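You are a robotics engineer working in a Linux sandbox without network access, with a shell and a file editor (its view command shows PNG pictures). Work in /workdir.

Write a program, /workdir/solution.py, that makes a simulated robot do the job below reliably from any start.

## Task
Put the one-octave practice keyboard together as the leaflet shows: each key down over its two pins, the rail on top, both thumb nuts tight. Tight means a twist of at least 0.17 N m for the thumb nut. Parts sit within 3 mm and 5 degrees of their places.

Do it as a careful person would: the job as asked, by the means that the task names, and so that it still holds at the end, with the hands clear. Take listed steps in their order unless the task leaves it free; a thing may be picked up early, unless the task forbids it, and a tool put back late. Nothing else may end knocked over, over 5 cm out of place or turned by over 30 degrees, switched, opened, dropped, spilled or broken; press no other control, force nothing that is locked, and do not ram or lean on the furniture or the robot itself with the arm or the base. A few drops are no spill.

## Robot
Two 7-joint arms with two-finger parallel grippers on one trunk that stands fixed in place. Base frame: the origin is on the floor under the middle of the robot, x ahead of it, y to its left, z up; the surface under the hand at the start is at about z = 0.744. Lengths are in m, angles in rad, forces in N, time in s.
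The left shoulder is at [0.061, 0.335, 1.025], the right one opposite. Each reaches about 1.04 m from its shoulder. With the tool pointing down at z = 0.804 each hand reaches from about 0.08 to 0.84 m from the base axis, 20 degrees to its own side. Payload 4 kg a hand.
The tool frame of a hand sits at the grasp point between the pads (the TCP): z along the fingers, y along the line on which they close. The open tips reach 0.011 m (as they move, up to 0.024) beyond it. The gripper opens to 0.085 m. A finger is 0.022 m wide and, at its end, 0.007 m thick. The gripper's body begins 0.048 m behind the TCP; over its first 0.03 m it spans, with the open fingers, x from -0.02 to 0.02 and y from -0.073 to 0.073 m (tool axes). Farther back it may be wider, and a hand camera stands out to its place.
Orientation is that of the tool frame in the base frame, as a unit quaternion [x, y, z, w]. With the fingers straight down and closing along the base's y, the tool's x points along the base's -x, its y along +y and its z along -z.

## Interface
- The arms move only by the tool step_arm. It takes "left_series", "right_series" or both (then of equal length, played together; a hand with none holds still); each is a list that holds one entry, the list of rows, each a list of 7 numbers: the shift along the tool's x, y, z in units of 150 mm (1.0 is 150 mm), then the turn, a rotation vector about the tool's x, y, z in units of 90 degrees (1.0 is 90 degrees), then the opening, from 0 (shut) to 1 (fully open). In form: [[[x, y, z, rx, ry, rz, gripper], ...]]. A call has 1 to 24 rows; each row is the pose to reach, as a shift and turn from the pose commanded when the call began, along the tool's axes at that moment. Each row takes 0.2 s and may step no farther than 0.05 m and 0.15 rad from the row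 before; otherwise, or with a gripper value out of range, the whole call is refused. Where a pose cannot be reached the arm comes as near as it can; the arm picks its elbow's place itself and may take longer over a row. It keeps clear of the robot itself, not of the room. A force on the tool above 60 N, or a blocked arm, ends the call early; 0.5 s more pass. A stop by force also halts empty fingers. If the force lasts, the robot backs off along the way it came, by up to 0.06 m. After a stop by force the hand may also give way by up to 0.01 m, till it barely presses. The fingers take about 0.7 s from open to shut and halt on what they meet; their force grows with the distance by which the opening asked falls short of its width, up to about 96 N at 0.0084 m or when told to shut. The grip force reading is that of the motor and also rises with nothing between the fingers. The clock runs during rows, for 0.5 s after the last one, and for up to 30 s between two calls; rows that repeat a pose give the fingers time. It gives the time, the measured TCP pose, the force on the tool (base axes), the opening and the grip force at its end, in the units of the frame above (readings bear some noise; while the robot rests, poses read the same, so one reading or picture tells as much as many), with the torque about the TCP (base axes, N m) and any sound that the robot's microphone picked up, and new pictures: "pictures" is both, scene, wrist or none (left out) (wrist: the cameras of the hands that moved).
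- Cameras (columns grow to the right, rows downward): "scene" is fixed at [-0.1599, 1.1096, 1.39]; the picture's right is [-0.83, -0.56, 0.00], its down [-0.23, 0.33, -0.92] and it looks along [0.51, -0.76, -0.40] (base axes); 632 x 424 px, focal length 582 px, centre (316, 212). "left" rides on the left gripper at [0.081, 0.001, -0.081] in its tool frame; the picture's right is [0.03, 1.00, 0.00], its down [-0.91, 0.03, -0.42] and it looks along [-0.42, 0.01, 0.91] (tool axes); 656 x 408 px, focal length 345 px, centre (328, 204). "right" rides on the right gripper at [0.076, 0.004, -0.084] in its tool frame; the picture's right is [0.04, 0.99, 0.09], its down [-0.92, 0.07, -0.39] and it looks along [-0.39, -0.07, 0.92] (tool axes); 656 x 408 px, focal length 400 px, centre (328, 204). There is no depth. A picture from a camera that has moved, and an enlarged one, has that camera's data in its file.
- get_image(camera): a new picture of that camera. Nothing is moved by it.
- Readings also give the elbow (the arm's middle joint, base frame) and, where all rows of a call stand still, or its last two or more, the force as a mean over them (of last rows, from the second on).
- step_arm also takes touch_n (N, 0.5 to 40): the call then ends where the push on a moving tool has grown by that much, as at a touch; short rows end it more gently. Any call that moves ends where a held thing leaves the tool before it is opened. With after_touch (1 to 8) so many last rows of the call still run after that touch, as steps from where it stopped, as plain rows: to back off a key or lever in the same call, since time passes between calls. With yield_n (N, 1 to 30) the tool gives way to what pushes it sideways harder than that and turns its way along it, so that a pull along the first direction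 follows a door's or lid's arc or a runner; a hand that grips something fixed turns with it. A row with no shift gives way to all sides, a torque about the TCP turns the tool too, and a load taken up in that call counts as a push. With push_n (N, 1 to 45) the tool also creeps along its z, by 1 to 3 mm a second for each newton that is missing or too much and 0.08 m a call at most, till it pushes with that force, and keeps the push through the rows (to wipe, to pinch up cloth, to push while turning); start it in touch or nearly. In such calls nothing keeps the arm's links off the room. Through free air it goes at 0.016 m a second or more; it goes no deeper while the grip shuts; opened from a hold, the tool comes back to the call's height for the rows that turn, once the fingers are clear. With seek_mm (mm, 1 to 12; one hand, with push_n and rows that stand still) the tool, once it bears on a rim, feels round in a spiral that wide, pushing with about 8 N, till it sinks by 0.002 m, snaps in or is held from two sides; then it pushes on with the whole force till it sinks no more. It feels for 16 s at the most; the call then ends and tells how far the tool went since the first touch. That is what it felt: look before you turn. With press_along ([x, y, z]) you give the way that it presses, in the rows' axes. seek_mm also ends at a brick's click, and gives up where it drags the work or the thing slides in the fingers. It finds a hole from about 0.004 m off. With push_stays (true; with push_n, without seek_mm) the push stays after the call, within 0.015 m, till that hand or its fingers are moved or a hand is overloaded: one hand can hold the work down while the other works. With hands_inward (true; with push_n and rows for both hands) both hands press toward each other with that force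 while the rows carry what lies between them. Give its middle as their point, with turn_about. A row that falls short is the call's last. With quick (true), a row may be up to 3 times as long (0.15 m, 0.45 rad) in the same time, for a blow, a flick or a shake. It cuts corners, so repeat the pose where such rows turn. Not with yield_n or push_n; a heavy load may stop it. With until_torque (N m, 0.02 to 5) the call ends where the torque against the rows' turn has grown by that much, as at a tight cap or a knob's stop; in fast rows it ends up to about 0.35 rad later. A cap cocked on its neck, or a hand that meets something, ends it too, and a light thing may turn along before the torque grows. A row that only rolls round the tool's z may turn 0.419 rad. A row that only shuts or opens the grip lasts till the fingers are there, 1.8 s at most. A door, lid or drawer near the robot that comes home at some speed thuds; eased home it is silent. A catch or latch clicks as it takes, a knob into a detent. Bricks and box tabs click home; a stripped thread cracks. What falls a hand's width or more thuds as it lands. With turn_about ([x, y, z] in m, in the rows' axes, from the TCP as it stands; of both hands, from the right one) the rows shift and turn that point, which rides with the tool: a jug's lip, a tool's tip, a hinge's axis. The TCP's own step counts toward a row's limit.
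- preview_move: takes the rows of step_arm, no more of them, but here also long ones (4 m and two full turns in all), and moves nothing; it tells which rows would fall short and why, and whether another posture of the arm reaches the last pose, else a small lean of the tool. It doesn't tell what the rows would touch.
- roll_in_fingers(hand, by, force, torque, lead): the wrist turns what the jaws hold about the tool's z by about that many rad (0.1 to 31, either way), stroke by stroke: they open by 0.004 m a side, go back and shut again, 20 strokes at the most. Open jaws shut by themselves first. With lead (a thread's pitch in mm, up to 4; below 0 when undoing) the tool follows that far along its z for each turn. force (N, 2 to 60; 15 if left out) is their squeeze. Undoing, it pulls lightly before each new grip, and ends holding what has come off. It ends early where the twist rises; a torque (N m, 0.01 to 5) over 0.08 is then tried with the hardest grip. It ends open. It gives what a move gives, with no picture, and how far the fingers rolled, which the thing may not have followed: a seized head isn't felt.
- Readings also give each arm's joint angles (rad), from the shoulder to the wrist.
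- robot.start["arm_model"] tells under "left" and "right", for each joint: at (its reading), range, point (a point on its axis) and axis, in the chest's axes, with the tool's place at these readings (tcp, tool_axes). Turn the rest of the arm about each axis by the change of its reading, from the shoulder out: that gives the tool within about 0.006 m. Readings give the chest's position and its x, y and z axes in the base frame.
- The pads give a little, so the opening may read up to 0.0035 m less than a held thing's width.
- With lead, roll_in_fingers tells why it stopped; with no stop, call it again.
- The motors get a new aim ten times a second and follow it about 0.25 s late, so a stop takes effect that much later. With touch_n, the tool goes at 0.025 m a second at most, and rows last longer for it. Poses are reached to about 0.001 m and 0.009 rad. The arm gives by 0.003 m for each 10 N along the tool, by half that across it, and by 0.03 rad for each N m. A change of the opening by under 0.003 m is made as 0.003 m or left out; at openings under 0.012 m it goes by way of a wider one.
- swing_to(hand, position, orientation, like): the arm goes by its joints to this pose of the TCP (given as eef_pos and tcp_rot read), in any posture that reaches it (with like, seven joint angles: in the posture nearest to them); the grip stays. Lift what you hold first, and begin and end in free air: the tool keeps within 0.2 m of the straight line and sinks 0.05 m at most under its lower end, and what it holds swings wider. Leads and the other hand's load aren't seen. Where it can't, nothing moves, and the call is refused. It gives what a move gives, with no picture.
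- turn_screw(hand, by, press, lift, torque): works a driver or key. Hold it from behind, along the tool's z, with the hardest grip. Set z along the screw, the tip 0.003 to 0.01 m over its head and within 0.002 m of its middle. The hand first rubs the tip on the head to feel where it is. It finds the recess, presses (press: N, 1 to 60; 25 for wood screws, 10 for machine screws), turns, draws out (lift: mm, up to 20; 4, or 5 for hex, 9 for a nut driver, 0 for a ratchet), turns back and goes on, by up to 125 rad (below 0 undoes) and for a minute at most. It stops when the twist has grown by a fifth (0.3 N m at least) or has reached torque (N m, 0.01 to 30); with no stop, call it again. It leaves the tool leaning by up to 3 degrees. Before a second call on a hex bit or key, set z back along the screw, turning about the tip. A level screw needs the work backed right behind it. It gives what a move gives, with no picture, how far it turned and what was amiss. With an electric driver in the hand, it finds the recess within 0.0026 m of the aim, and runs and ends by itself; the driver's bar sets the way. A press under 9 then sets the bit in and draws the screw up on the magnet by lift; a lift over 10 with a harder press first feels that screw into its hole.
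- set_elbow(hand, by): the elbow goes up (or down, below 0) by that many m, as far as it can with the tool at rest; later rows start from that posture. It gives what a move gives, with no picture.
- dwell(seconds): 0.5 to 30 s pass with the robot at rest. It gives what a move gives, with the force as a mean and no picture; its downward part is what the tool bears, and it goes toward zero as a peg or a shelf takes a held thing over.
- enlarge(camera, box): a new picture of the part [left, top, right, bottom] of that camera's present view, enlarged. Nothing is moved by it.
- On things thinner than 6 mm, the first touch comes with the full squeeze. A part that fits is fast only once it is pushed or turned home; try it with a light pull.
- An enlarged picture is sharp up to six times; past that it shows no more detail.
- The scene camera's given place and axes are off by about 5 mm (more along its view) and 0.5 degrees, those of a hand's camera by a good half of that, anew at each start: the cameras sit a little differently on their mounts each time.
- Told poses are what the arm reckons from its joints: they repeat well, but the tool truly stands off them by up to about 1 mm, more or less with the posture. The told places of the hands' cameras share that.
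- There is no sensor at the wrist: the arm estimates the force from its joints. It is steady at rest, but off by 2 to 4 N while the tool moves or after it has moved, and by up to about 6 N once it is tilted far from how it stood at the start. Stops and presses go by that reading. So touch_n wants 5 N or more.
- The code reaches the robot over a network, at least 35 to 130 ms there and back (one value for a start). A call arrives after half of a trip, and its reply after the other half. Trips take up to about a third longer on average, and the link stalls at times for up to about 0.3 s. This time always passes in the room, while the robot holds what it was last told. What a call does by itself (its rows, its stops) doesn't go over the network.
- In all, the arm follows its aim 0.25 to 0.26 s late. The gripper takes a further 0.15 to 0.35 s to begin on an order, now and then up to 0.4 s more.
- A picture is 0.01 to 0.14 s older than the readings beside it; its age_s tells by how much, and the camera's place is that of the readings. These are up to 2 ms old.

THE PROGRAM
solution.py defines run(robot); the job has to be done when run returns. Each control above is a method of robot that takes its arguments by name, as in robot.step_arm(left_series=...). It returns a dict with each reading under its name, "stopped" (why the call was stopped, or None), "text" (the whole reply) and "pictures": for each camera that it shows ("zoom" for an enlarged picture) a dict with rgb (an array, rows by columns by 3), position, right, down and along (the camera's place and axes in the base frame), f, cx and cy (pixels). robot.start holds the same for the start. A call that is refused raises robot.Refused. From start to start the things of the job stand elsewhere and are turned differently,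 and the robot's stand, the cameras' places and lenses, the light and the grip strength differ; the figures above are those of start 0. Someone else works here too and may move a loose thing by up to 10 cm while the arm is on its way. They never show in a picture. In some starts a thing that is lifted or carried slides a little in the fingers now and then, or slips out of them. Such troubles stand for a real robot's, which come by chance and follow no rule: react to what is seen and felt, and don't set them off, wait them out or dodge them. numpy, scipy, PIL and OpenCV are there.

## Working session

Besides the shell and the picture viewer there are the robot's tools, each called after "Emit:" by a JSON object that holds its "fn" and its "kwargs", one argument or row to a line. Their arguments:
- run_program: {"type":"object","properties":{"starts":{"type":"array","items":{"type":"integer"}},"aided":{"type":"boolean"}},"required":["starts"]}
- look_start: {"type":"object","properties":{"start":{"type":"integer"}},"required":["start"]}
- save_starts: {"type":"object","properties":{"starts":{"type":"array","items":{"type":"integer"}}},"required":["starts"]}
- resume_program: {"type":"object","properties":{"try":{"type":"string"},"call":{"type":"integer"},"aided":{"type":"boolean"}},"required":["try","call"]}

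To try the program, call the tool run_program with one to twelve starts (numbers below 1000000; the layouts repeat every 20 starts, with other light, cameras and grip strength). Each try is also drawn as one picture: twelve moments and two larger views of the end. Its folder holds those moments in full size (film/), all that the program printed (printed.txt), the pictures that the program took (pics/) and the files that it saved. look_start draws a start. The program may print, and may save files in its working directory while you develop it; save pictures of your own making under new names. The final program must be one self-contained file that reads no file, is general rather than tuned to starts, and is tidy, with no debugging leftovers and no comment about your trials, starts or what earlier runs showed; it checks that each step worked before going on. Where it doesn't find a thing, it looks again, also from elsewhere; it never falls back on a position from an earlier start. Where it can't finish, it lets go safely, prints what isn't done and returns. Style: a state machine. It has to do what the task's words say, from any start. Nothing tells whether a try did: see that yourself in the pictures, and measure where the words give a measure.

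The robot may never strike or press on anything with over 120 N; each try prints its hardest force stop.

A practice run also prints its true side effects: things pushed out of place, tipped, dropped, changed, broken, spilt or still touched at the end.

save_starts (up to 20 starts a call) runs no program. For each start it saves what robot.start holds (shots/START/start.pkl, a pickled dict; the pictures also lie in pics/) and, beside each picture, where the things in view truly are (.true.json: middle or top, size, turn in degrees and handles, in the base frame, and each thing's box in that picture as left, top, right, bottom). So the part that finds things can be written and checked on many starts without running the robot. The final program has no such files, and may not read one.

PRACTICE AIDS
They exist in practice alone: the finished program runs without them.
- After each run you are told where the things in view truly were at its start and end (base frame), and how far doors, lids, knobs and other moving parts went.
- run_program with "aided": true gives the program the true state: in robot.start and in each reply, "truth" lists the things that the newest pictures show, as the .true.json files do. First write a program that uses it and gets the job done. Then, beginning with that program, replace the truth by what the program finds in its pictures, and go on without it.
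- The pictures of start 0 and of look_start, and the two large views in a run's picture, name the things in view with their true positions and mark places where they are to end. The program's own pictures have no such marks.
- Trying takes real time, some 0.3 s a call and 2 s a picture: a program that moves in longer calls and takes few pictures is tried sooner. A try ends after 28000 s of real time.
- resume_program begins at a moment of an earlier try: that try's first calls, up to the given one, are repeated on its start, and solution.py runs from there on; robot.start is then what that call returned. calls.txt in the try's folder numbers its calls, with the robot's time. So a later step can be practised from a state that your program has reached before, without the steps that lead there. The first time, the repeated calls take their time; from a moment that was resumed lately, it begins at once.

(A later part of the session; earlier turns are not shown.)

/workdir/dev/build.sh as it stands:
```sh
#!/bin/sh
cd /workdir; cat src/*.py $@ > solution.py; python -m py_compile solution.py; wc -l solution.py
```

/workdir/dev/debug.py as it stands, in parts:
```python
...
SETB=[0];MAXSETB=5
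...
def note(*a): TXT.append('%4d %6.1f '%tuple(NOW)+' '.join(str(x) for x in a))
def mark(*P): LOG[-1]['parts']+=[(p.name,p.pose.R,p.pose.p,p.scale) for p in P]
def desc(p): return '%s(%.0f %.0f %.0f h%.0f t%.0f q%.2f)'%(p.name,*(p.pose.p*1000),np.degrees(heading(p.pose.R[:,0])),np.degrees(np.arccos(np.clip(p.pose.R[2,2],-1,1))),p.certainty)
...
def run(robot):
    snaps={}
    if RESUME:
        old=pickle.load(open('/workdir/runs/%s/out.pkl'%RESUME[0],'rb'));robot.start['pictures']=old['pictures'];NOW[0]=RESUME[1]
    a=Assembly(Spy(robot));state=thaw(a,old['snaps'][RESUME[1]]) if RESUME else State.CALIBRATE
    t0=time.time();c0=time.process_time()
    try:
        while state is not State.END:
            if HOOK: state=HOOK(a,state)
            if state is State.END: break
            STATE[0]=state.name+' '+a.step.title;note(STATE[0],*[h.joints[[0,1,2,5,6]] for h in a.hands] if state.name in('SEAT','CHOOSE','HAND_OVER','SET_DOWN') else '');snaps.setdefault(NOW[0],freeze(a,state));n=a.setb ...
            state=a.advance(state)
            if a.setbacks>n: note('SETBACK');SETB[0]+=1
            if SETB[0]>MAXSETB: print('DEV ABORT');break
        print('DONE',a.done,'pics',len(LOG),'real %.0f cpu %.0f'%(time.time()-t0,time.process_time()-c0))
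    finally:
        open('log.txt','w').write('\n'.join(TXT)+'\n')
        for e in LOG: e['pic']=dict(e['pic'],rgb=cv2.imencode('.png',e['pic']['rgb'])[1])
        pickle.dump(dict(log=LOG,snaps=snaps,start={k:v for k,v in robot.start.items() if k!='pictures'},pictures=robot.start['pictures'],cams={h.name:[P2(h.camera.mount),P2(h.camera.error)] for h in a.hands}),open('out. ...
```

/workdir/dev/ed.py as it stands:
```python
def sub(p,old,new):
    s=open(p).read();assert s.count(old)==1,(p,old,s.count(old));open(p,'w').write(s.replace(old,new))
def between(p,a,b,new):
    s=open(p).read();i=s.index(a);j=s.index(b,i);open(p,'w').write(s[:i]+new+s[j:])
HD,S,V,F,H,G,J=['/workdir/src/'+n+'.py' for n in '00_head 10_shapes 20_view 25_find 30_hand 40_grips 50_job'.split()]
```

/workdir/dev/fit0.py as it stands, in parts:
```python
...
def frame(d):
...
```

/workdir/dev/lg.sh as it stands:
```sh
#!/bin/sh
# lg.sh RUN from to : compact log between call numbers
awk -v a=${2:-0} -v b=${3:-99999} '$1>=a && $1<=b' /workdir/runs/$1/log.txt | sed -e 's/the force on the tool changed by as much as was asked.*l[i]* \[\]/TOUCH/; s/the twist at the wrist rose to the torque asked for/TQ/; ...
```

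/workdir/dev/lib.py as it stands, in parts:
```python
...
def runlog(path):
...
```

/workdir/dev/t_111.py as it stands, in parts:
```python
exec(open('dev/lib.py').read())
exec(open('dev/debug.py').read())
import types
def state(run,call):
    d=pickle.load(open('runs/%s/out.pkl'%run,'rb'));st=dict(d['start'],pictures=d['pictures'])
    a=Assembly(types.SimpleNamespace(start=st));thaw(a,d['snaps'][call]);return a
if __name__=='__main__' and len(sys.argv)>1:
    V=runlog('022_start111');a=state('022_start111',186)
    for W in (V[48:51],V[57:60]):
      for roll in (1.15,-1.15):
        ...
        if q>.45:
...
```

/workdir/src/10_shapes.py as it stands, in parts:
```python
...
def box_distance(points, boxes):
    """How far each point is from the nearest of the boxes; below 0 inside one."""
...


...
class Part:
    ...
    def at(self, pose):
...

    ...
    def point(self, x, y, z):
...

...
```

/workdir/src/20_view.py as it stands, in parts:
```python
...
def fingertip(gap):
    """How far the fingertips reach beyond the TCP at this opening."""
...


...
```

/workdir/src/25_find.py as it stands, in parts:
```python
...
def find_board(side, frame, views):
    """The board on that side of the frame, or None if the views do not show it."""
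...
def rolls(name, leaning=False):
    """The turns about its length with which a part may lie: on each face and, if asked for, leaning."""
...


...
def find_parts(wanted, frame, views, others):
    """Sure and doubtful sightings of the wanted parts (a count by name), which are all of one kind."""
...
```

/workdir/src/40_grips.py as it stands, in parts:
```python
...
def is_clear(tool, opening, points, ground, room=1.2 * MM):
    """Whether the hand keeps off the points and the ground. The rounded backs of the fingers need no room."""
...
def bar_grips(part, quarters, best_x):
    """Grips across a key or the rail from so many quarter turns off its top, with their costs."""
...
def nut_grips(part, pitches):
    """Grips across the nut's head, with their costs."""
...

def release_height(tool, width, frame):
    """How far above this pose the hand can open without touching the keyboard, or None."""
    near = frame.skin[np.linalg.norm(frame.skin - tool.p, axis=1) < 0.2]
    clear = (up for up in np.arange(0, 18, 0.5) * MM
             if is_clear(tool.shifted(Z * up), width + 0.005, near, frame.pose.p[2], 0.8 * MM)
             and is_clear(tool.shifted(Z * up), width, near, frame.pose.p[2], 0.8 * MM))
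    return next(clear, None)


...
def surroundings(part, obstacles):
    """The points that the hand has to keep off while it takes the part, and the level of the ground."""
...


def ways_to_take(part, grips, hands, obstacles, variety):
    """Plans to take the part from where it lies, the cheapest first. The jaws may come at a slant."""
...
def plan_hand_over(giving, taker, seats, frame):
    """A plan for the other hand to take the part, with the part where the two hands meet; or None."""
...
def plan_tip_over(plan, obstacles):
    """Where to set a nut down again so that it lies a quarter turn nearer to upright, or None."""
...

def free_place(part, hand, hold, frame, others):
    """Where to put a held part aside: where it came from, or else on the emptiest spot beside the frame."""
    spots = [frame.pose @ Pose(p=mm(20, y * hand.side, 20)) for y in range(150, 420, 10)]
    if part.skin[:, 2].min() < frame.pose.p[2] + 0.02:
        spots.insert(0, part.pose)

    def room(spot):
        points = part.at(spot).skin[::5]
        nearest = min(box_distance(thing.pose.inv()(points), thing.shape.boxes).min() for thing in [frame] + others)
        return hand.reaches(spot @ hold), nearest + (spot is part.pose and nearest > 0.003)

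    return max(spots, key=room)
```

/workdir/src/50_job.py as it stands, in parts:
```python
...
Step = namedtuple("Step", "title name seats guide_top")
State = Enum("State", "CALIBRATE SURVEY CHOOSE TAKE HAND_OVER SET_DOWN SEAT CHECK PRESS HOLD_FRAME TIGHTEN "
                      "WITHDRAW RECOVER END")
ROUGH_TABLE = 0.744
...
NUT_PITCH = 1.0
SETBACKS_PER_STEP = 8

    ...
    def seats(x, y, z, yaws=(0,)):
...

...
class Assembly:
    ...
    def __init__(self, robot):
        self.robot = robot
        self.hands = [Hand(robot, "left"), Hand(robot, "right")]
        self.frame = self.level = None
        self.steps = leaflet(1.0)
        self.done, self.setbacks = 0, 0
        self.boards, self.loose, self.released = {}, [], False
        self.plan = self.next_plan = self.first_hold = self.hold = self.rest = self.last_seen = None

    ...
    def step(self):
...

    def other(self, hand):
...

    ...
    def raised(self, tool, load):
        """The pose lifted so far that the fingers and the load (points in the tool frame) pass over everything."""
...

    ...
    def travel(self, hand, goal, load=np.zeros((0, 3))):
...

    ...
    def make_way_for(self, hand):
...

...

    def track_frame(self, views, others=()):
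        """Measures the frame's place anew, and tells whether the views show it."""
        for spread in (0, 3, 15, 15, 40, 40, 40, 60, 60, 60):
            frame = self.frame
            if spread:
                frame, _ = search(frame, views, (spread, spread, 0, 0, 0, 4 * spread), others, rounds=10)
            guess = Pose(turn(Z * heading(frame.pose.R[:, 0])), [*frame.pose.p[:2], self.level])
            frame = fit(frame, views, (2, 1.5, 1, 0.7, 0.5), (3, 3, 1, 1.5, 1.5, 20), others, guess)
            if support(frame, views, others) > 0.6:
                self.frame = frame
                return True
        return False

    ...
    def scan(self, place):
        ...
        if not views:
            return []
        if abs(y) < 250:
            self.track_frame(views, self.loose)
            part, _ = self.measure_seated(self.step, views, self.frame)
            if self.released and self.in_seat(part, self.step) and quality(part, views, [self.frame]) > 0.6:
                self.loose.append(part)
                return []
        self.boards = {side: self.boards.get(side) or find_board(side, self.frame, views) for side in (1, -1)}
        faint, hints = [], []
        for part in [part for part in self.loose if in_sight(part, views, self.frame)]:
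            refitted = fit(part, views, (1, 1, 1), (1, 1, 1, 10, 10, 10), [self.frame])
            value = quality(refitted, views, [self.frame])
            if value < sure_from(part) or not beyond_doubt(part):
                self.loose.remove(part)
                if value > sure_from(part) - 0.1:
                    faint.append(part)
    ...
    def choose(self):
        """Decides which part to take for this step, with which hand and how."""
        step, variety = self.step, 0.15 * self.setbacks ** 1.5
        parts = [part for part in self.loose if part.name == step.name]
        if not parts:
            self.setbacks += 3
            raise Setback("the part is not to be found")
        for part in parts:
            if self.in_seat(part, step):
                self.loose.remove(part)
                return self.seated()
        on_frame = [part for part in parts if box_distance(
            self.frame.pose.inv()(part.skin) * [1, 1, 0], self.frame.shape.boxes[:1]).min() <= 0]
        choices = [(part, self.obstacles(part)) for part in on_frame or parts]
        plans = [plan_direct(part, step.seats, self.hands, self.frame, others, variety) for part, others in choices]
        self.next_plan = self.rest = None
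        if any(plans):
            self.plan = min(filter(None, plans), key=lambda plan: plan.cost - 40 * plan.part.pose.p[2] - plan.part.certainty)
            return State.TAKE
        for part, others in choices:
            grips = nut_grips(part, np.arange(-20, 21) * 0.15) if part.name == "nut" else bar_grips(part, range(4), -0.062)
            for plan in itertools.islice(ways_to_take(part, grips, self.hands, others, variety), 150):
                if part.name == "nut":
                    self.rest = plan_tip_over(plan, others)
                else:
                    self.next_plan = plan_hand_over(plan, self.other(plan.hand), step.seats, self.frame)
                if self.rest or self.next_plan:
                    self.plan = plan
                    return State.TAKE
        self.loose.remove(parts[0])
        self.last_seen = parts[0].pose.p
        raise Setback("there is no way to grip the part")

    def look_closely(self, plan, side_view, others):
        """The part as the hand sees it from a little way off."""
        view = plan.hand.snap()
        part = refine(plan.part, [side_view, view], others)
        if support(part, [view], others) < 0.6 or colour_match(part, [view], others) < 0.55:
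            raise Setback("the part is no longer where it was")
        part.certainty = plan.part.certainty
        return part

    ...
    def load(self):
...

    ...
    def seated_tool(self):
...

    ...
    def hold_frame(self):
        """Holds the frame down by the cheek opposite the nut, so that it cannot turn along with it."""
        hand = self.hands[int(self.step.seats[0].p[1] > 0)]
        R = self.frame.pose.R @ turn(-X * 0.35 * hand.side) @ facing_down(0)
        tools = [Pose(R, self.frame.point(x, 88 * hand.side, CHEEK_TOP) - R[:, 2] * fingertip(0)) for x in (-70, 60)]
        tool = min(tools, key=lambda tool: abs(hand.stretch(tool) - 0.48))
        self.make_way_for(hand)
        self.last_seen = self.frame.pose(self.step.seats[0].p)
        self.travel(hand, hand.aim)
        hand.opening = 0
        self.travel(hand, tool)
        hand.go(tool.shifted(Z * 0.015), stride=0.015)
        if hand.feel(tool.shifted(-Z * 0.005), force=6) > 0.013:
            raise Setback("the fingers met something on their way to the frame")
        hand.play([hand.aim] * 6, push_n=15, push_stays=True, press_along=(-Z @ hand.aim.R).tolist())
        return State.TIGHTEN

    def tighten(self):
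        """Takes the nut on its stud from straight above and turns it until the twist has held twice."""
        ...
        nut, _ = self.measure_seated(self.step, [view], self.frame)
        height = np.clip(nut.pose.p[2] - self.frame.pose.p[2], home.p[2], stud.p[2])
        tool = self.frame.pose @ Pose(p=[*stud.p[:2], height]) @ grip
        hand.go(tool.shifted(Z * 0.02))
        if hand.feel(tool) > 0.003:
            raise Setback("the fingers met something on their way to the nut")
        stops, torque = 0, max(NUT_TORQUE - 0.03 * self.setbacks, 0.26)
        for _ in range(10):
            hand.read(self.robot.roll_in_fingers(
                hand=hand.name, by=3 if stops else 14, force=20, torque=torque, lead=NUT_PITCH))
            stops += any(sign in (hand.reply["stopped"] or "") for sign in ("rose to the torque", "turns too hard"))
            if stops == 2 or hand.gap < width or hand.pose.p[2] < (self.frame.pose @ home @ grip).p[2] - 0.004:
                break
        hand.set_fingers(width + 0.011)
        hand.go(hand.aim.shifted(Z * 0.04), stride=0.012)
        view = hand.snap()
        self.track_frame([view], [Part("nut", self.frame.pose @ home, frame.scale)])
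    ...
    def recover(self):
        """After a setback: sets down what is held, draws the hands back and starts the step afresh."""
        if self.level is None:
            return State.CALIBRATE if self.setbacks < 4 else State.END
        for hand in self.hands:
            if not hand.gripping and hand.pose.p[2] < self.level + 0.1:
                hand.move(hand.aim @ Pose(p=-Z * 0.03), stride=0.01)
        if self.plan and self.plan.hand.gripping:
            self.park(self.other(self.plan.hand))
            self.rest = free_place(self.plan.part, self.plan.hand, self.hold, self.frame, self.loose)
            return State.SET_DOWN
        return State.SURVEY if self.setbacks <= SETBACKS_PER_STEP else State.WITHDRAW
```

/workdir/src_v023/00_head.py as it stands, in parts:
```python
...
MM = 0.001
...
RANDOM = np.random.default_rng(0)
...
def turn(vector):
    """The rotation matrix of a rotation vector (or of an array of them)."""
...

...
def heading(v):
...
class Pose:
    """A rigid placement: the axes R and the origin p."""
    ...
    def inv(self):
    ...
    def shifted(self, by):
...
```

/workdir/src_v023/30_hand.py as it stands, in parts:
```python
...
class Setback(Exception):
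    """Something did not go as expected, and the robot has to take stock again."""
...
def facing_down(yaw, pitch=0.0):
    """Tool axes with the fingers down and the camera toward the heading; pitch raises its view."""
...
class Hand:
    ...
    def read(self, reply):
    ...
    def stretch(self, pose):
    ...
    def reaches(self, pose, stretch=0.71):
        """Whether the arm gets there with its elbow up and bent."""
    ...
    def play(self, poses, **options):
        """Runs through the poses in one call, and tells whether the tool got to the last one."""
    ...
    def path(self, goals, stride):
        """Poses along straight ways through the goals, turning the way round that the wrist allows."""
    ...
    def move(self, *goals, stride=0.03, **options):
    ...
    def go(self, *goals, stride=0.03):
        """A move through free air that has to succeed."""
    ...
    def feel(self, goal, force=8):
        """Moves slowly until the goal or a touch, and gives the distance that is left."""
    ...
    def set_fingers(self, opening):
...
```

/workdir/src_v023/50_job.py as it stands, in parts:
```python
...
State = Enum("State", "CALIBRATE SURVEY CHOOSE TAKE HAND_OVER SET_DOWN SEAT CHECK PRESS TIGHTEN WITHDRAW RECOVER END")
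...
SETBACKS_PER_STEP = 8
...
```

View /workdir/pics/a.png

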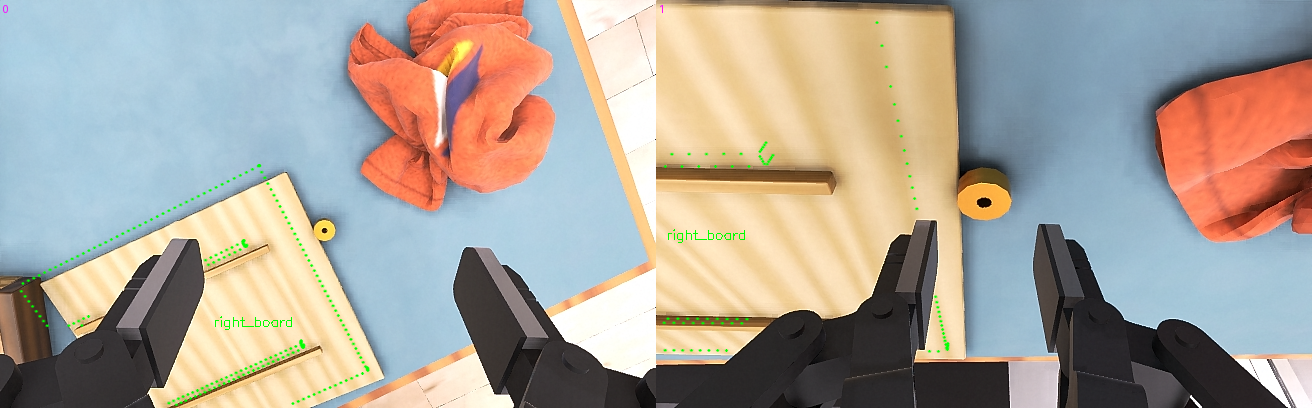

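```bash
cd /workdir && cat > /tmp/e4.py <<'E'
exec(open('/workdir/dev/ed.py').read())
sub(J,'self.boards.get(side) or find_board(side, self.frame, views)','find_board(side, self.frame, views) or self.boards.get(side)')
sub(G,'''def release_height(''','''def all_grips(part):
    """The grips from all sides, best those that leave room for the other hand."""
    if part.name == "nut":
        return nut_grips(part, np.arange(-20, 21) * 0.15)
    return bar_grips(part, range(4), -0.062)


def release_height(''')
s=open(G).read();i=s.index('def free_place(')
open(G,'w').write(s[:i]+'''def free_place(plan, frame, others):
    """Where to put the part aside: the emptiest spot beside the frame, with the tool above it."""
    part, hand, hold = plan.part, plan.hand, plan.grip.tool
    R = part.pose.R
    if part.name != "nut":
        lying = [frame.pose.R @ turn(Z * yaw) @ turn(X * roll) for yaw in (0, np.pi) for roll in rolls("black")]
        R = max(lying, key=lambda R: np.sum(R @ hold.R * facing_down(0)))

    def room(spot):
        points = part.at(spot).skin[::5]
        nearest = min(box_distance(thing.pose.inv()(points), thing.shape.boxes).min() for thing in [frame] + others)
        return hand.reaches(spot @ hold), nearest

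    return max((Pose(R, frame.point(-20, y * hand.side, 25)) for y in range(150, 360, 10)), key=room)


def plan_drag(part, hands, frame, obstacles):
    """A hand, where its shut fingers press on the part, and the shift that drags it into the open; or None."""
    points, ground = surroundings(part, obstacles)
    yaw, middle = heading(part.pose.R[:, 0]), part.skin.mean(0)
    ways = [turn(Z * (yaw + k * np.pi / 4)) @ X * (0.04 if k % 4 or part.name == "nut" else 0.1) for k in range(8)]

    def squeeze(shift):
        skin = part.skin[part.skin[:, 2] > ground + 3 * MM] + shift
        return -min(box_distance(thing.pose.inv()(skin), thing.shape.boxes * thing.scale).min() for thing in obstacles)

    def grips_after(shift):
        moved = part.at(part.pose.shifted(shift))
        on_table = abs(frame.pose.inv()(middle + shift)[0] - 0.02) < max(0.13, abs(frame.pose.inv()(middle)[0] - 0.02))
        if not on_table or max(squeeze(shift * t) for t in (0.25, 0.5, 0.75, 1)) > max(squeeze(0), 0) + 2 * MM:
            return 0
        return len(list(itertools.islice(ways_to_take(moved, all_grips(moved), hands, obstacles, 0), 300)))

    count, shift = max(((grips_after(shift) * RANDOM.uniform(0.5, 1), shift) for shift in ways), key=lambda way: way[0])
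    for spot in RANDOM.choice(part.skin[np.linalg.norm(part.skin - middle, axis=1) < 0.06], 1500 if count else 0):
        R = facing_down(yaw + RANDOM.integers(4) * np.pi / 2)
        tool = Pose(R, spot + [*RANDOM.uniform(-5, 5, 2) * MM, fingertip(0) + 2 * MM])
        poses = [tool.shifted(shift * t) for t in np.linspace(0, 1, 6)]
        for hand in sorted(hands, key=lambda hand: hand.stretch(tool)):
            if is_clear(tool, 0, points, ground) and all(
                    hand.reaches(pose) and is_clear(pose, 0, points[len(part.skin):], ground) for pose in poses):
                return hand, tool, shift
    return None


''')
sub(J,'''TAKE HAND_OVER SET_DOWN SEAT CHECK PRESS HOLD_FRAME TIGHTEN "
                      "WITHDRAW''','''DRAG TAKE HAND_OVER SET_DOWN SEAT CHECK PRESS HOLD_FRAME "
                      "TIGHTEN WITHDRAW''')
sub(J,'self.plan = self.next_plan = self.first_hold','self.plan = self.next_plan = self.drag_plan = self.first_hold')
between(J,'''        for part, others in choices:
            grips = nut_grips''','''        self.loose.remove(parts[0])''','''        for part, others in choices:
            plans = list(itertools.islice(ways_to_take(part, all_grips(part), self.hands, others, variety), 150))
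            for self.plan in plans:
                if part.name == "nut":
                    self.rest = plan_tip_over(self.plan, others)
                else:
                    self.next_plan = plan_hand_over(self.plan, self.other(self.plan.hand), step.seats, self.frame)
                if self.rest or self.next_plan:
                    return State.TAKE
            self.setbacks += 1
            if plans:
                self.plan, self.rest = plans[0], free_place(plans[0], self.frame, self.loose)
                return State.TAKE
            self.drag_plan = plan_drag(part, self.hands, self.frame, others)
            if self.drag_plan:
                self.loose.remove(part)
                return State.DRAG
''')
sub(J,'''    def look_closely(''','''    def drag(self):
        """Presses lightly on a part that leaves the fingers no room, and drags it into the open."""
        hand, tool, shift = self.drag_plan
        self.last_seen = tool.p + shift
        self.bear_on(hand, tool, 8)
        hand.move(hand.aim.shifted(shift), stride=0.005, push_n=8)
        return State.RECOVER

    def look_closely(''')
sub(J,'''    def track_frame(''','''    def bear_on(self, hand, tool, force):
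        """Brings the shut fingers down on what they meet near that pose, and keeps them pressing."""
        self.make_way_for(hand)
        self.travel(hand, hand.aim)
        hand.opening = 0
        self.travel(hand, tool)
        hand.go(tool.shifted(Z * 0.02), stride=0.015)
        if hand.feel(tool.shifted(-Z * 0.008), force=6) > 0.016:
            raise Setback("the fingers met something on their way down")
        hand.play([hand.aim] * 6, push_n=force, push_stays=True, press_along=(-Z @ hand.aim.R).tolist())

    def track_frame(''')
between(J,'''        tool = min(tools, key=lambda tool: abs''','''        return State.TIGHTEN

    def tighten''','''        self.last_seen = self.frame.pose(self.step.seats[0].p)
        self.bear_on(hand, min(tools, key=lambda tool: abs(hand.stretch(tool) - 0.48)), 15)
''')
sub(J,'''            self.rest = free_place(self.plan.part, self.plan.hand, self.hold, self.frame, self.loose)
''','''            lay_low = self.plan.part.skin[:, 2].max() < self.level + 0.048
            self.rest = self.plan.part.pose if lay_low else free_place(self.plan, self.frame, self.loose)
''')
E
python /tmp/e4.py; cat > /tmp/t.py <<'E'
exec(open('dev/t_111.py').read())
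run='022_start111';V=runlog(run)
a=state(run,186);a.boards={1:find_board(1,a.frame,V[48:51])};print(a.boards);a.loose+=find_parts(Counter('F'),a.frame,V[48:51],a.loose)[0];t=time.time();p=a.loose[-1]
print(a.frame.pose.inv()(p.skin).min(0)*1000,a.frame.pose.inv()(p.skin).max(0)*1000)
print(a.choose(),time.time()-t);h,tool,sh=a.drag_plan;print(h.name,a.frame.pose.inv()(tool.p)*1000,tool.R[:,0],sh)
a.loose.append(p.at(p.pose.shifted(sh)));print(a.choose(),TXT[-1],time.time()-t)
run='022_start101';V=runlog(run);a=state(run,419);f=state(run,min(k for k in range(30,100) if k in pickle.load(open('runs/%s/out.pkl'%run,'rb'))['snaps'])).frame
a.boards={-1:find_board(-1,f,V[103:106])};print(a.boards);a.choose();print(TXT[-1],a.plan.grip.tool.p)
E
python /tmp/t.py
```

```text
{1: <__main__.Part object at 0x7f74c0da90f0>}
[-155.72  105.99   -1.12] [114.76 137.22  27.05]
State.DRAG 9.271469354629517
left [-74.93 119.2   43.16] [-0.04  1.    0.  ] [0.1 0.  0. ]
State.TAKE    0    0.0     plan F(525 224 737 h2 t68 q0.00) left cost 1.77 x 45 rot [1.57 0.   0.  ] slant 0.00 open 26.5 THEN F(379 6 876 h180 t45 q0.00) right cost 1.04 x -34 rot [0. 0. 0.] slant 0.00 open 28.3  13.015434503555298
{-1: <__main__.Part object at 0x7f74c28c6f90>}
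   0    0.0     plan nut(583 -412 746 h0 t0 q0.85) right cost 1.11 x 0 rot [ 0.3  -1.57  0.  ] slant 0.00 open 34.8   [-0.   -0.01  0.03]
```

```bash
cd /workdir && cat > /tmp/e5.py <<'E'
exec(open('/workdir/dev/ed.py').read())
sub(J,'''            self.setbacks += 1
            return State.RECOVER if self.setbacks <= SETBACKS_PER_STEP + 2 else State.END''','''            return State.RECOVER if self.setbacks <= SETBACKS_PER_STEP + 4 else State.END''')
sub(J,'''            self.setbacks += 1
            if plans:''','''            if plans:''')
sub(J,'''        if self.level is None:
            return State.CALIBRATE''','''        self.setbacks += 1
        if self.level is None:
            return State.CALIBRATE''')
sub(J,'SETBACKS_PER_STEP = 8','SETBACKS_PER_STEP = 12')
sub(J,'''            self.setbacks += 3
''','''            self.setbacks = min(self.setbacks + 3, SETBACKS_PER_STEP)
''')
sub(J,'0.15 * self.setbacks ** 1.5','0.12 * self.setbacks ** 1.5')
D='/workdir/dev/debug.py'
sub(D,"if a.setbacks>n: note('SETBACK');SETB[0]+=1","if state is State.RECOVER: note('SETBACK');SETB[0]+=1")
sub(D,"def mark(","_print=print\ndef print(*a): _print(*a);note('PRINT',*a)\ndef mark(")
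E
python /tmp/e5.py; cat > dev/exp9.py <<'E'
def HOOK(a,state):
    if state is State.CHOOSE and a.done==0: a.done=12
    if state is State.TIGHTEN: note('helper',[h.reply[h.name+'_contact_force'] for h in a.hands])
    return state
E
dev/build.sh dev/debug.py dev/exp9.py
```

```text
1739 solution.py
```

Emit:
{"fn": "run_program", "kwargs": {
  "starts": [101,110,116,5,13],
  "aided": true
}}

```text
start 101: the program ran to its end; ended at 689 s after 180 calls; force stops 0; side effects: none; picture: runs/024_start101/film.png
truly, at the start (base frame, m): keyboard frame middle [0.529, 0.072, 0.782], turned -86.0 degrees; white key middle [0.486, 0.508, 0.774], turned -84.0 degrees; white key middle [0.504, 0.463, 0.774], turned 92.0 degrees; white key middle [0.495, 0.419, 0.774], turned -84.0 degrees; white key middle [0.531, 0.227, 0.774], turned -85.0 degrees; white key middle [0.502, 0.381, 0.774], turned 94.0 degrees; white key middle [0.508, 0.284, 0.774], turned -84.0 degrees; white key middle [0.515, 0.336, 0.774], turned 90.0 degrees; black key middle [0.578, -0.082, 0.774], turned 72.0 degrees; black key middle [0.547, -0.131, 0.775], turned 86.0 degrees; black key middle [0.547, -0.179, 0.775], turned 93.0 degrees; black key middle [0.549, -0.221, 0.775], turned 93.0 degrees; black key middle [0.552, -0.273, 0.775], turned -88.0 degrees; key rail middle [0.549, -0.328, 0.768], turned 16.0 degrees; thumb nut middle [0.648, -0.365, 0.761], turned 61.0 degrees; thumb nut middle [0.584, -0.401, 0.753], turned 165.0 degrees
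truly, at the end (base frame, m): keyboard frame middle [0.529, 0.073, 0.782], turned -85.0 degrees; white key middle [0.486, 0.508, 0.774], turned -84.0 degrees; white key middle [0.504, 0.463, 0.774], turned 92.0 degrees; white key middle [0.495, 0.419, 0.774], turned -84.0 degrees; white key middle [0.531, 0.227, 0.774], turned -85.0 degrees; white key middle [0.502, 0.381, 0.774], turned 94.0 degrees; white key middle [0.508, 0.284, 0.774], turned -84.0 degrees; white key middle [0.515, 0.336, 0.774], turned 90.0 degrees; black key middle [0.578, -0.082, 0.774], turned 71.0 degrees; black key middle [0.547, -0.131, 0.775], turned 86.0 degrees; black key middle [0.547, -0.179, 0.775], turned 93.0 degrees; black key middle [0.549, -0.221, 0.775], turned 93.0 degrees; black key middle [0.552, -0.273, 0.775], turned -88.0 degrees; key rail middle [0.527, 0.073, 0.798], turned 94.0 degrees; thumb nut middle [0.535, -0.019, 0.814], turned -165.0 degrees; thumb nut middle [0.52, 0.165, 0.814], turned -58.0 degrees
right thumb nut, TAKE: the part is no longer where it was
right thumb nut, TAKE: the part slipped out of the fingers
DONE 15 pics 46 real 924 cpu 30

start 110: the program ran to its end; ended at 734 s after 164 calls; force stops 0; side effects: none; picture: runs/024_start110/film.png
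truly, at the start (base frame, m): keyboard frame middle [0.452, 0.147, 0.777], turned -84.0 degrees; white key middle [0.41, 0.412, 0.769], turned 98.0 degrees; white key middle [0.4, 0.283, 0.769], turned -84.0 degrees; white key middle [0.38, 0.469, 0.769], turned 96.0 degrees; white key middle [0.366, 0.52, 0.769], turned 108.0 degrees; white key middle [0.395, 0.332, 0.769], turned 96.0 degrees; white key middle [0.391, 0.371, 0.769], turned -84.0 degrees; black key middle [0.522, -0.04, 0.77], turned -84.0 degrees; black key middle [0.527, -0.252, 0.77], turned 93.0 degrees; black key middle [0.52, -0.115, 0.77], turned 94.0 degrees; black key middle [0.524, -0.181, 0.77], turned 94.0 degrees; black key middle [0.542, -0.221, 0.77], turned 93.0 degrees; key rail middle [0.502, -0.08, 0.765], turned -180.0 degrees; thumb nut middle [0.681, -0.17, 0.748], turned -100.0 degrees; thumb nut middle [0.615, -0.293, 0.756], turned -60.0 degrees; black key board middle [0.513, -0.172, 0.749], turned -84.0 degrees
truly, at the end (base frame, m): keyboard frame middle [0.452, 0.147, 0.777], turned -84.0 degrees; white key middle [0.41, 0.412, 0.769], turned 98.0 degrees; white key middle [0.4, 0.283, 0.769], turned -84.0 degrees; white key middle [0.38, 0.469, 0.769], turned 96.0 degrees; white key middle [0.366, 0.52, 0.769], turned 108.0 degrees; white key middle [0.395, 0.332, 0.769], turned 96.0 degrees; white key middle [0.391, 0.371, 0.769], turned -84.0 degrees; black key middle [0.522, -0.04, 0.77], turned -84.0 degrees; black key middle [0.527, -0.252, 0.77], turned 93.0 degrees; black key middle [0.52, -0.115, 0.77], turned 94.0 degrees; black key middle [0.524, -0.181, 0.77], turned 94.0 degrees; black key middle [0.542, -0.221, 0.77], turned 93.0 degrees; key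 rail middle [0.45, 0.147, 0.792], turned 96.0 degrees; thumb nut middle [0.44, 0.237, 0.808], turned 52.0 degrees; white key board middle [0.386, 0.415, 0.749], turned -84.0 degrees; orange t-shirt middle [0.677, -0.52, 0.776], its own corners (two of the hem, then the upper outer ends) [[0.633, -0.534, 0.744], [0.674, -0.533, 0.742], [0.735, -0.583, 0.742], [0.64, -0.423, 0.742]], the middle of its top edge [0.727, -0.497, 0.748], 20% lying open
DONE 15 pics 39 real 921 cpu 41

start 116: the program ran to its end; ended at 702 s after 152 calls; force stops 0; side effects: none; picture: runs/024_start116/film.png
truly, at the start (base frame, m): keyboard frame middle [0.443, 0.074, 0.779], turned -80.0 degrees; white key middle [0.334, 0.596, 0.761], turned -165.0 degrees; white key middle [0.419, 0.314, 0.772], turned -84.0 degrees; white key middle [0.417, 0.224, 0.772], turned -85.0 degrees; white key middle [0.425, 0.273, 0.772], turned 91.0 degrees; white key middle [0.381, 0.451, 0.772], turned 105.0 degrees; white key middle [0.395, 0.349, 0.772], turned 100.0 degrees; white key middle [0.402, 0.407, 0.772], turned -82.0 degrees; black key middle [0.493, -0.106, 0.773], turned 95.0 degrees; black key middle [0.515, -0.152, 0.773], turned 97.0 degrees; black key middle [0.505, -0.201, 0.773], turned 103.0 degrees; black key middle [0.524, -0.237, 0.773], turned 97.0 degrees; black key middle [0.514, -0.275, 0.773], turned 94.0 degrees; key rail middle [0.496, -0.344, 0.768], turned -175.0 degrees; thumb nut middle [0.643, -0.312, 0.758], turned -80.0 degrees; thumb nut middle [0.55, -0.376, 0.758], turned -55.0 degrees
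truly, at the end (base frame, m): keyboard frame middle [0.443, 0.074, 0.779], turned -80.0 degrees; white key middle [0.334, 0.596, 0.761], turned -165.0 degrees; white key middle [0.419, 0.314, 0.772], turned -84.0 degrees; white key middle [0.417, 0.224, 0.772], turned -85.0 degrees; white key middle [0.425, 0.273, 0.772], turned 91.0 degrees; white key middle [0.381, 0.451, 0.772], turned 105.0 degrees; white key middle [0.395, 0.349, 0.772], turned 100.0 degrees; white key middle [0.402, 0.407, 0.772], turned -82.0 degrees; black key middle [0.493, -0.106, 0.773], turned 95.0 degrees; black key middle [0.515, -0.152, 0.773], turned 97.0 degrees; black key middle [0.505, -0.201, 0.773], turned 103.0 degrees; black key middle [0.524, -0.237, 0.773], turned 97.0 degrees; black key middle [0.514, -0.275, 0.773], turned 94.0 degrees; key rail middle [0.442, 0.073, 0.795], turned 100.0 degrees; thumb nut middle [0.424, 0.164, 0.811], turned -112.0 degrees; thumb nut middle [0.458, -0.016, 0.811], turned -89.0 degrees
DONE 15 pics 36 real 968 cpu 35

start 5: the program ran to its end; ended at 716 s after 145 calls; force stops 0; side effects: none; picture: runs/024_start5/film.png
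truly, at the start (base frame, m): keyboard frame middle [0.478, 0.184, 0.771], turned -68.0 degrees; white key middle [0.315, 0.647, 0.748], turned -90.0 degrees; white key middle [0.42, 0.314, 0.758], turned -60.0 degrees; white key middle [0.426, 0.426, 0.763], turned 107.0 degrees; white key middle [0.399, 0.503, 0.763], turned -78.0 degrees; white key middle [0.427, 0.377, 0.763], turned -78.0 degrees; white key middle [0.39, 0.545, 0.763], turned -78.0 degrees; white key middle [0.413, 0.474, 0.763], turned 104.0 degrees; black key middle [0.471, 0.056, 0.742], turned 116.0 degrees; black key middle [0.542, 0.04, 0.764], turned 122.0 degrees; black key middle [0.53, -0.037, 0.764], turned 106.0 degrees; black key middle [0.546, -0.098, 0.764], turned 103.0 degrees; black key middle [0.546, -0.139, 0.764], turned 109.0 degrees; key rail middle [0.563, -0.189, 0.759], turned -152.0 degrees; thumb nut middle [0.677, -0.315, 0.743], turned -63.0 degrees; thumb nut middle [0.609, -0.273, 0.743], turned 131.0 degrees
truly, at the end (base frame, m): keyboard frame middle [0.478, 0.184, 0.771], turned -68.0 degrees; white key middle [0.315, 0.647, 0.748], turned -90.0 degrees; white key middle [0.42, 0.314, 0.758], turned -60.0 degrees; white key middle [0.426, 0.426, 0.763], turned 107.0 degrees; white key middle [0.399, 0.503, 0.763], turned -78.0 degrees; white key middle [0.427, 0.377, 0.763], turned -78.0 degrees; white key middle [0.39, 0.545, 0.763], turned -78.0 degrees; white key middle [0.413, 0.474, 0.763], turned 104.0 degrees; black key middle [0.471, 0.056, 0.742], turned 116.0 degrees; black key middle [0.542, 0.04, 0.764], turned 122.0 degrees; black key middle [0.53, -0.037, 0.764], turned 106.0 degrees; black key middle [0.546, -0.098, 0.764], turned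 103.0 degrees; black key middle [0.546, -0.139, 0.764], turned 109.0 degrees; key rail middle [0.476, 0.184, 0.786], turned -68.0 degrees; thumb nut middle [0.443, 0.265, 0.801], turned 83.0 degrees; thumb nut middle [0.509, 0.102, 0.801], turned -114.0 degrees
DONE 15 pics 36 real 928 cpu 43

start 13: the program ran to its end; ended at 761 s after 159 calls; force stops 0; side effects: none; picture: runs/024_start13/film.png
truly, at the start (base frame, m): keyboard frame middle [0.567, 0.094, 0.787], turned -82.0 degrees; white key middle [0.506, 0.591, 0.761], turned 13.0 degrees; white key middle [0.488, 0.457, 0.779], turned 93.0 degrees; white key middle [0.507, 0.351, 0.779], turned 97.0 degrees; white key middle [0.486, 0.501, 0.779], turned 93.0 degrees; white key middle [0.499, 0.303, 0.779], turned 95.0 degrees; white key middle [0.491, 0.408, 0.779], turned 93.0 degrees; white key middle [0.499, 0.268, 0.779], turned -84.0 degrees; black key middle [0.568, -0.041, 0.78], turned 104.0 degrees; black key middle [0.583, -0.11, 0.78], turned 92.0 degrees; black key middle [0.591, -0.267, 0.78], turned 104.0 degrees; black key middle [0.593, -0.193, 0.78], turned 105.0 degrees; black key middle [0.572, -0.238, 0.78], turned 104.0 degrees; key rail middle [0.572, -0.141, 0.775], turned -179.0 degrees; thumb nut middle [0.46, -0.409, 0.757], turned 23.0 degrees; thumb nut middle [0.671, -0.364, 0.757], turned 36.0 degrees
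truly, at the end (base frame, m): keyboard frame middle [0.568, 0.094, 0.787], turned -82.0 degrees; white key middle [0.506, 0.591, 0.761], turned 13.0 degrees; white key middle [0.488, 0.457, 0.779], turned 93.0 degrees; white key middle [0.507, 0.351, 0.779], turned 97.0 degrees; white key middle [0.486, 0.501, 0.779], turned 93.0 degrees; white key middle [0.499, 0.303, 0.779], turned 95.0 degrees; white key middle [0.491, 0.408, 0.779], turned 93.0 degrees; white key middle [0.499, 0.268, 0.779], turned -84.0 degrees; black key middle [0.568, -0.041, 0.78], turned 104.0 degrees; black key middle [0.583, -0.11, 0.78], turned 92.0 degrees; black key middle [0.591, -0.267, 0.78], turned 104.0 degrees; black key middle [0.593, -0.193, 0.78], turned 105.0 degrees; black key middle [0.572, -0.238, 0.78], turned 104.0 degrees; key rail middle [0.566, 0.094, 0.802], turned 98.0 degrees; thumb nut middle [0.579, 0.001, 0.819], turned -9.0 degrees; thumb nut middle [0.553, 0.186, 0.819], turned 3.0 degrees
DONE 15 pics 40 real 926 cpu 42
```

```bash
cd /workdir && for s in 101 110 116 5 13; do echo == $s; dev/lg.sh 024_start$s 0 9999 170 | grep -E "roll_in|helper|PRINT" | sed -e "s/roll_in_fingers//; s/'fingers rolled: //; s/'strokes: //" | cut -c1-120; done; dev/lg.sh 024_start101 0 9999 200 | awk '/CHOOSE right/{f=1} /HOLD_FRAME/{g++} f&&g<1' | grep -v "frame pic" | head -40
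```

```text
== 101
 72 161.8 PRINT right thumb nut, TAKE: the part is no longer where it was
 91 189.8 PRINT right thumb nut, TAKE: the part slipped out of the fingers
 123 242.1 helper [[-6.2, 3.6, 14.8], [0.2, 0.5, 1.6]]
 128 310.8  [13.998', 6'] [[0.5341, -0.0185, 0.8405]]
 129 372.1  [13.963', 5'] [[0.5345, -0.0193, 0.8394]]
 130 423.8  TQ [7.592', 5'] [[0.5341, -0.0197, 0.8384]]
 131 435.8  TQ [0.017', 2'] [[0.5346, -0.0198, 0.8388]]
 163 487.0 helper [[-0.1, 0.2, -0.4], [-1.7, -3.5, 15.7]]
 168 555.1  [13.998', 6'] [[0.5195, 0.1645, 0.8406]]
 169 618.4  [13.998', 6'] [[0.519, 0.1641, 0.8379]]
 170 660.0  TQ [6.894', 4'] [[0.5197, 0.1647, 0.838]]
 171 672.3  TQ [0.017', 2'] [[0.5199, 0.165, 0.8386]]
 180 689.4 PRINT DONE 15 pics 46 real 924 cpu 30
== 110
 102 221.1 helper [[-0.8, 1.3, 13.8], [0.3, 0.3, 0.4]]
 107 289.6  [13.998', 6'] [[0.4593, 0.0565, 0.8346]]
 108 349.2  [13.788', 5'] [[0.4594, 0.0563, 0.8347]]
 109 399.8  TQ [7.208', 5'] [[0.4597, 0.056, 0.8328]]
 110 425.9  [3.002', 4'] [[0.4602, 0.0556, 0.8334]]
 111 446.5  [3.002', 3'] [[0.4598, 0.0567, 0.8331]]
 112 468.5  TQ [1.065', 3'] [[0.4598, 0.0559, 0.8333]]
 148 522.7 helper [[-0.1, 0.0, -0.1], [-1.4, -6.5, 16.1]]
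 153 589.4  [13.998', 6'] [[0.4392, 0.2374, 0.8344]]
 154 649.2  [13.998', 6'] [[0.4396, 0.237, 0.8315]]
 155 689.2  TQ [7.069', 4'] [[0.4398, 0.2376, 0.8312]]
 156 718.7  TQ [1.169', 4'] [[0.4398, 0.2372, 0.8326]]
 164 733.8 PRINT DONE 15 pics 39 real 921 cpu 41
== 116
 91 204.1 helper [[-4.5, 0.4, 16.0], [0.0, 1.2, 0.1]]
 96 271.9  [13.998', 6'] [[0.4573, -0.0174, 0.8376]]
 97 332.4  [13.998', 6'] [[0.4577, -0.0164, 0.8356]]
 98 394.6  TQ [9.826', 6'] [[0.4569, -0.0165, 0.8353]]
 99 427.7  TQ [2.496', 5'] [[0.4569, -0.0157, 0.8357]]
 135 480.3 helper [[2.6, -0.5, -2.3], [-3.1, -1.1, 14.9]]
 140 547.7  [13.998', 6'] [[0.4239, 0.1638, 0.8378]]
 141 607.9  [13.998', 6'] [[0.4243, 0.1641, 0.836]]
 142 663.0  TQ [10.577', 6'] [[0.4235, 0.1642, 0.8357]]
 143 686.8  TQ [1.449', 3'] [[0.4236, 0.164, 0.837]]
 152 702.3 PRINT DONE 15 pics 36 real 968 cpu 35
== 5
 90 216.4 helper [[-2.0, -0.9, 15.0], [1.1, 0.9, 1.4]]
 95 285.8  [13.998', 6'] [[0.5096, 0.1026, 0.8268]]
 96 356.1  [13.998', 6'] [[0.5096, 0.1019, 0.8254]]
 97 423.6  TQ [13.369', 7'] [[0.5085, 0.1017, 0.8259]]
 98 436.0  TQ [0.192', 2'] [[0.5081, 0.102, 0.8263]]
 129 488.5 helper [[2.1, -1.4, -0.3], [-2.9, -2.6, 14.7]]
 134 556.0  [13.998', 6'] [[0.4423, 0.2653, 0.8284]]
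 135 617.0  [13.998', 6'] [[0.4437, 0.2658, 0.8267]]
 136 686.6  TQ [13.456', 7'] [[0.4423, 0.265, 0.8265]]
 137 698.5  TQ [0.017', 2'] [[0.4425, 0.2649, 0.8273]]
 145 716.2 PRINT DONE 15 pics 36 real 928 cpu 43
== 13
 101 228.8 helper [[-5.1, 0.7, 14.2], [-0.4, 0.6, -2.3]]
 106 297.4  ['head pan, tilt: [0.084, 0.789]', 13.998', 6'] [[0.577, 0.0018, 0.8451]]
 107 358.7  ['head pan, tilt: [0.084, 0.789]', 13.788', 5'] [[0.5776, 0.0012, 0.8439]]
 108 418.7  ['head pan, tilt: [0.084, 0.789]', 12.566', 5'] [[0.5772, 0.0012, 0.8428]]
 109 456.8  TQ ['head pan, tilt: [0.084, 0.789]', 4.067', 4'] [[0.5769, 0.0009, 0.8427]]
 110 468.7  TQ ['head pan, tilt: [0.084, 0.789]', 0.017', 2'] [[0.5774, 0.0008, 0.8434]]
 141 515.9 helper [[-1.6, 1.4, -1.0], [-5.6, -3.3, 15.4]]
 146 584.8  ['head pan, tilt: [0.084, 0.789]', 13.998', 6'] [[0.5519, 0.1857, 0.8479]]
 147 645.7  ['head pan, tilt: [0.084, 0.789]', 13.998', 6'] [[0.552, 0.1861, 0.8471]]
 148 706.0  ['head pan, tilt: [0.084, 0.789]', 13.614', 5'] [[0.5521, 0.1867, 0.8461]]
 149 732.5  TQ ['head pan, tilt: [0.084, 0.789]', 2.74', 3'] [[0.5524, 0.1865, 0.8471]]
 150 744.3  TQ ['head pan, tilt: [0.084, 0.789]', 0.017', 2'] [[0.5523, 0.1863, 0.8463]]
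 159 761.3 PRINT DONE 15 pics 40 real 926 cpu 42
 67 153.1 CHOOSE right thumb nut [-0.73 0.37 -0.33 1.47 0.41] [ 0.58 0.84 -0.2 1.2 -2.28]
 67 153.1 plan nut(648 -365 755 h0 t0 q0.92) right cost 0.00 x 0 rot [0. 0. 0.] slant 0.00 open 34.8 
 67 153.1 TAKE right thumb nut
 72 161.8 refine [ 0.11 -0.91 -2.47 -0. 0. 2.16] 0.88
 72 161.8 PRINT right thumb nut, TAKE: the part is no longer where it was
 72 161.8 SETBACK
 72 161.8 RECOVER right thumb nut
 73 163.5 SURVEY right thumb nut
 82 174.4 scan pic 26 [ 0.65 -0.36 0.76] new gone hints
 82 174.4 CHOOSE right thumb nut [-0.73 0.37 -0.33 1.47 0.41] [-0.77 0.54 -0.79 1.1 0.07]
 82 174.4 plan nut(643 -301 754 h0 t0 q0.94) right cost 0.15 x 0 rot [0. 1.05 0. ] slant 0.00 open 34.8 
 82 174.4 TAKE right thumb nut
 87 183.3 refine [-0.05 -0.79 -0.77 0. 0.01 -3.11] 0.88
 87 183.3 close pic 28 nut(643 -301 753 h-0 t0 q0.00) sup 0.88 col 1.00
 90 188.5 squeeze pic 28 23.8 0.0244 62.3 [-0.1, 0.1, 2.8]
 91 189.8 step_arm stopped in row 5 (right hand): the held thing left the tool; the commanded pose is now the measured one [] [[0.643, -0.3009, 0.8461]]
 91 189.8 PRINT right thumb nut, TAKE: the part slipped out of the fingers
 91 189.8 SETBACK
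 91 189.8 RECOVER right thumb nut
 92 191.2 SURVEY right thumb nut
 98 199.5 scan pic 31 [ 0.64 -0.3 0.85] new gone hints
 98 199.5 CHOOSE right thumb nut [-0.73 0.37 -0.33 1.47 0.41] [-0.71 0.43 -0.76 1.03 0. ]
 98 199.5 plan nut(644 -303 755 h0 t0 q0.93) right cost 0.11 x 0 rot [ 0. -1.05 0. ] slant 0.00 open 34.8 
 98 199.5 TAKE right thumb nut
 103 208.6 refine [ 0.17 0.36 -0.43 -0.02 -0.01 -1.22] 0.88
 103 208.6 close pic 33 nut(644 -302 754 h-0 t0 q0.00) sup 0.88 col 1.00
 106 213.8 squeeze pic 33 23.8 0.0241 49.4 [0.4, -1.1, 2.2]
 108 216.4 SEAT right thumb nut [-0.73 0.37 -0.33 1.47 0.41] [-0.13 0.83 -0.35 1.14 -1.28]
 110 219.9 grip pic 34 [ 0.42 -0.47 0.17 0.25 0.25 0. ] 0.83
 113 223.1 grip pic 35 [ 0.43 -0.46 0.17 0.66 0.25 0. ] 0.83
 115 225.1 lower True [ 0.37 0.12 0.93 -2.46 4.39 -3.37] [-0.3, 0.0, 4.2]
 117 228.4 CHECK right thumb nut
 118 229.2 seated pic 36 nut [0.02 0.03 0.34] [-0.02 -0.03 -0.33] 0.88 col 1.00
```

View /workdir/runs/024_start5/film.png

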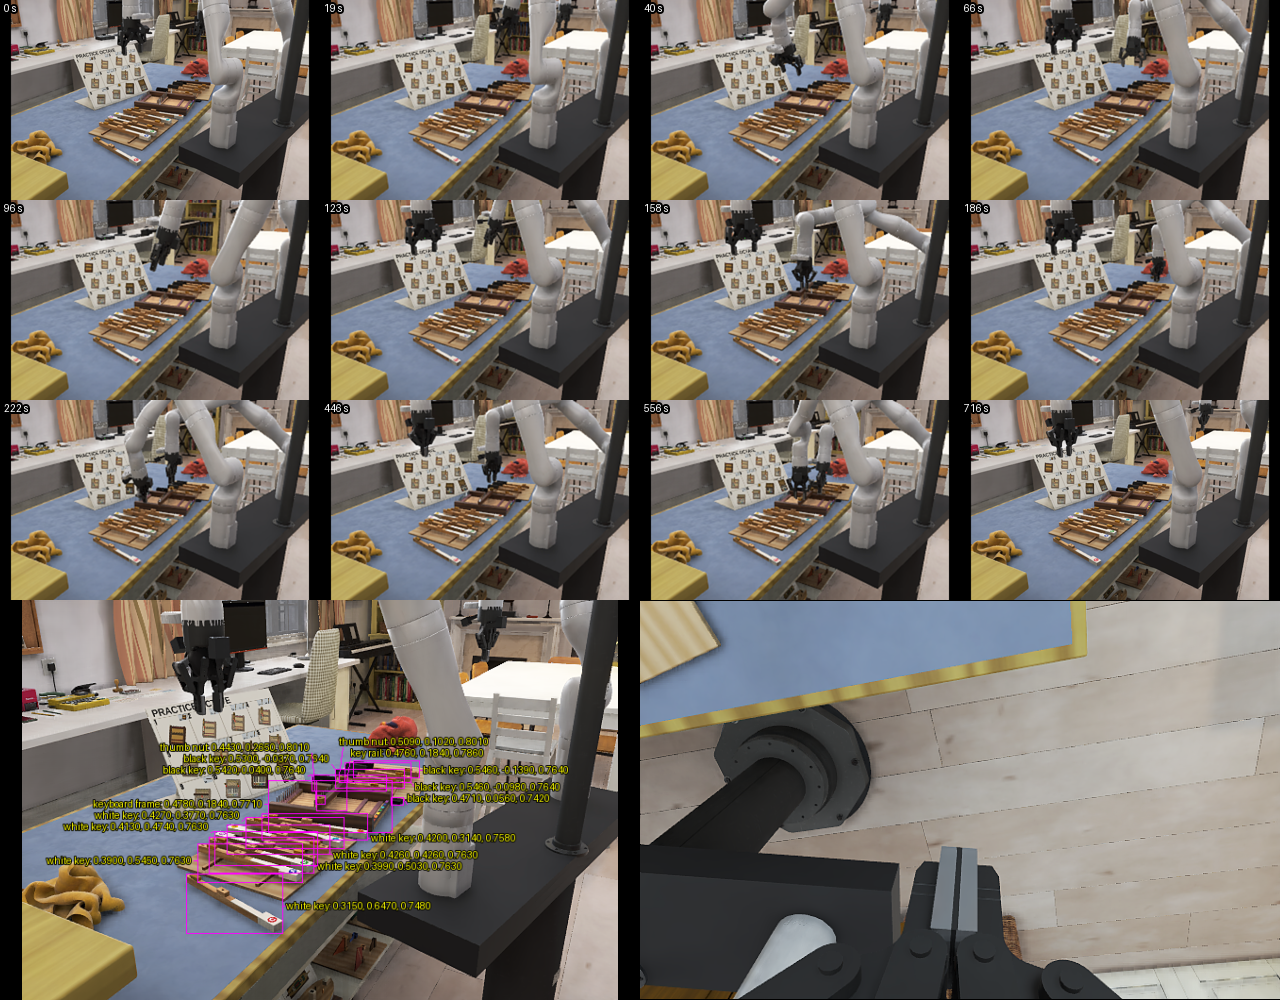

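```bash
cd /workdir && cat > dev/exp10.py <<'E'
MAXSETB=70
DROPPED=set();RNG=[None]
def HOOK(a,state):
    if RNG[0] is None: RNG[0]=np.random.default_rng(int(a.hands[0].pose.p[0]*1e4))
    if a.setbacks>7: print('GIVE UP');return State.END
    if state is State.SEAT and a.done not in DROPPED:
        DROPPED.add(a.done)
        if a.done<12 and RNG[0].random()<.4: return state
        hand=a.plan.hand;P=hand.path([a.raised(a.seated_tool(),a.load())],.01)
        if hand.aim.R[:,0]@P[-1].R[:,0]<.7 and a.step.name!='nut':
            a.travel(hand,Pose(P[-1].R,(hand.aim.p+P[-1].p)/2),a.load());P=hand.path([P[-1]],.01)
        f=RNG[0].uniform(.15,1);hand.go(P[int(f*len(P))])
        hand.set_fingers(a.plan.grip.width+.012);hand.play([hand.aim]*4)
        note('DROP',a.step.title,'%.2f'%f,a.frame.pose.inv()(hand.pose.p)*1000);a.last_seen=hand.pose.p
        return State.RECOVER
    return state
E
dev/build.sh dev/debug.py dev/exp10.py
```

```text
1751 solution.py
```

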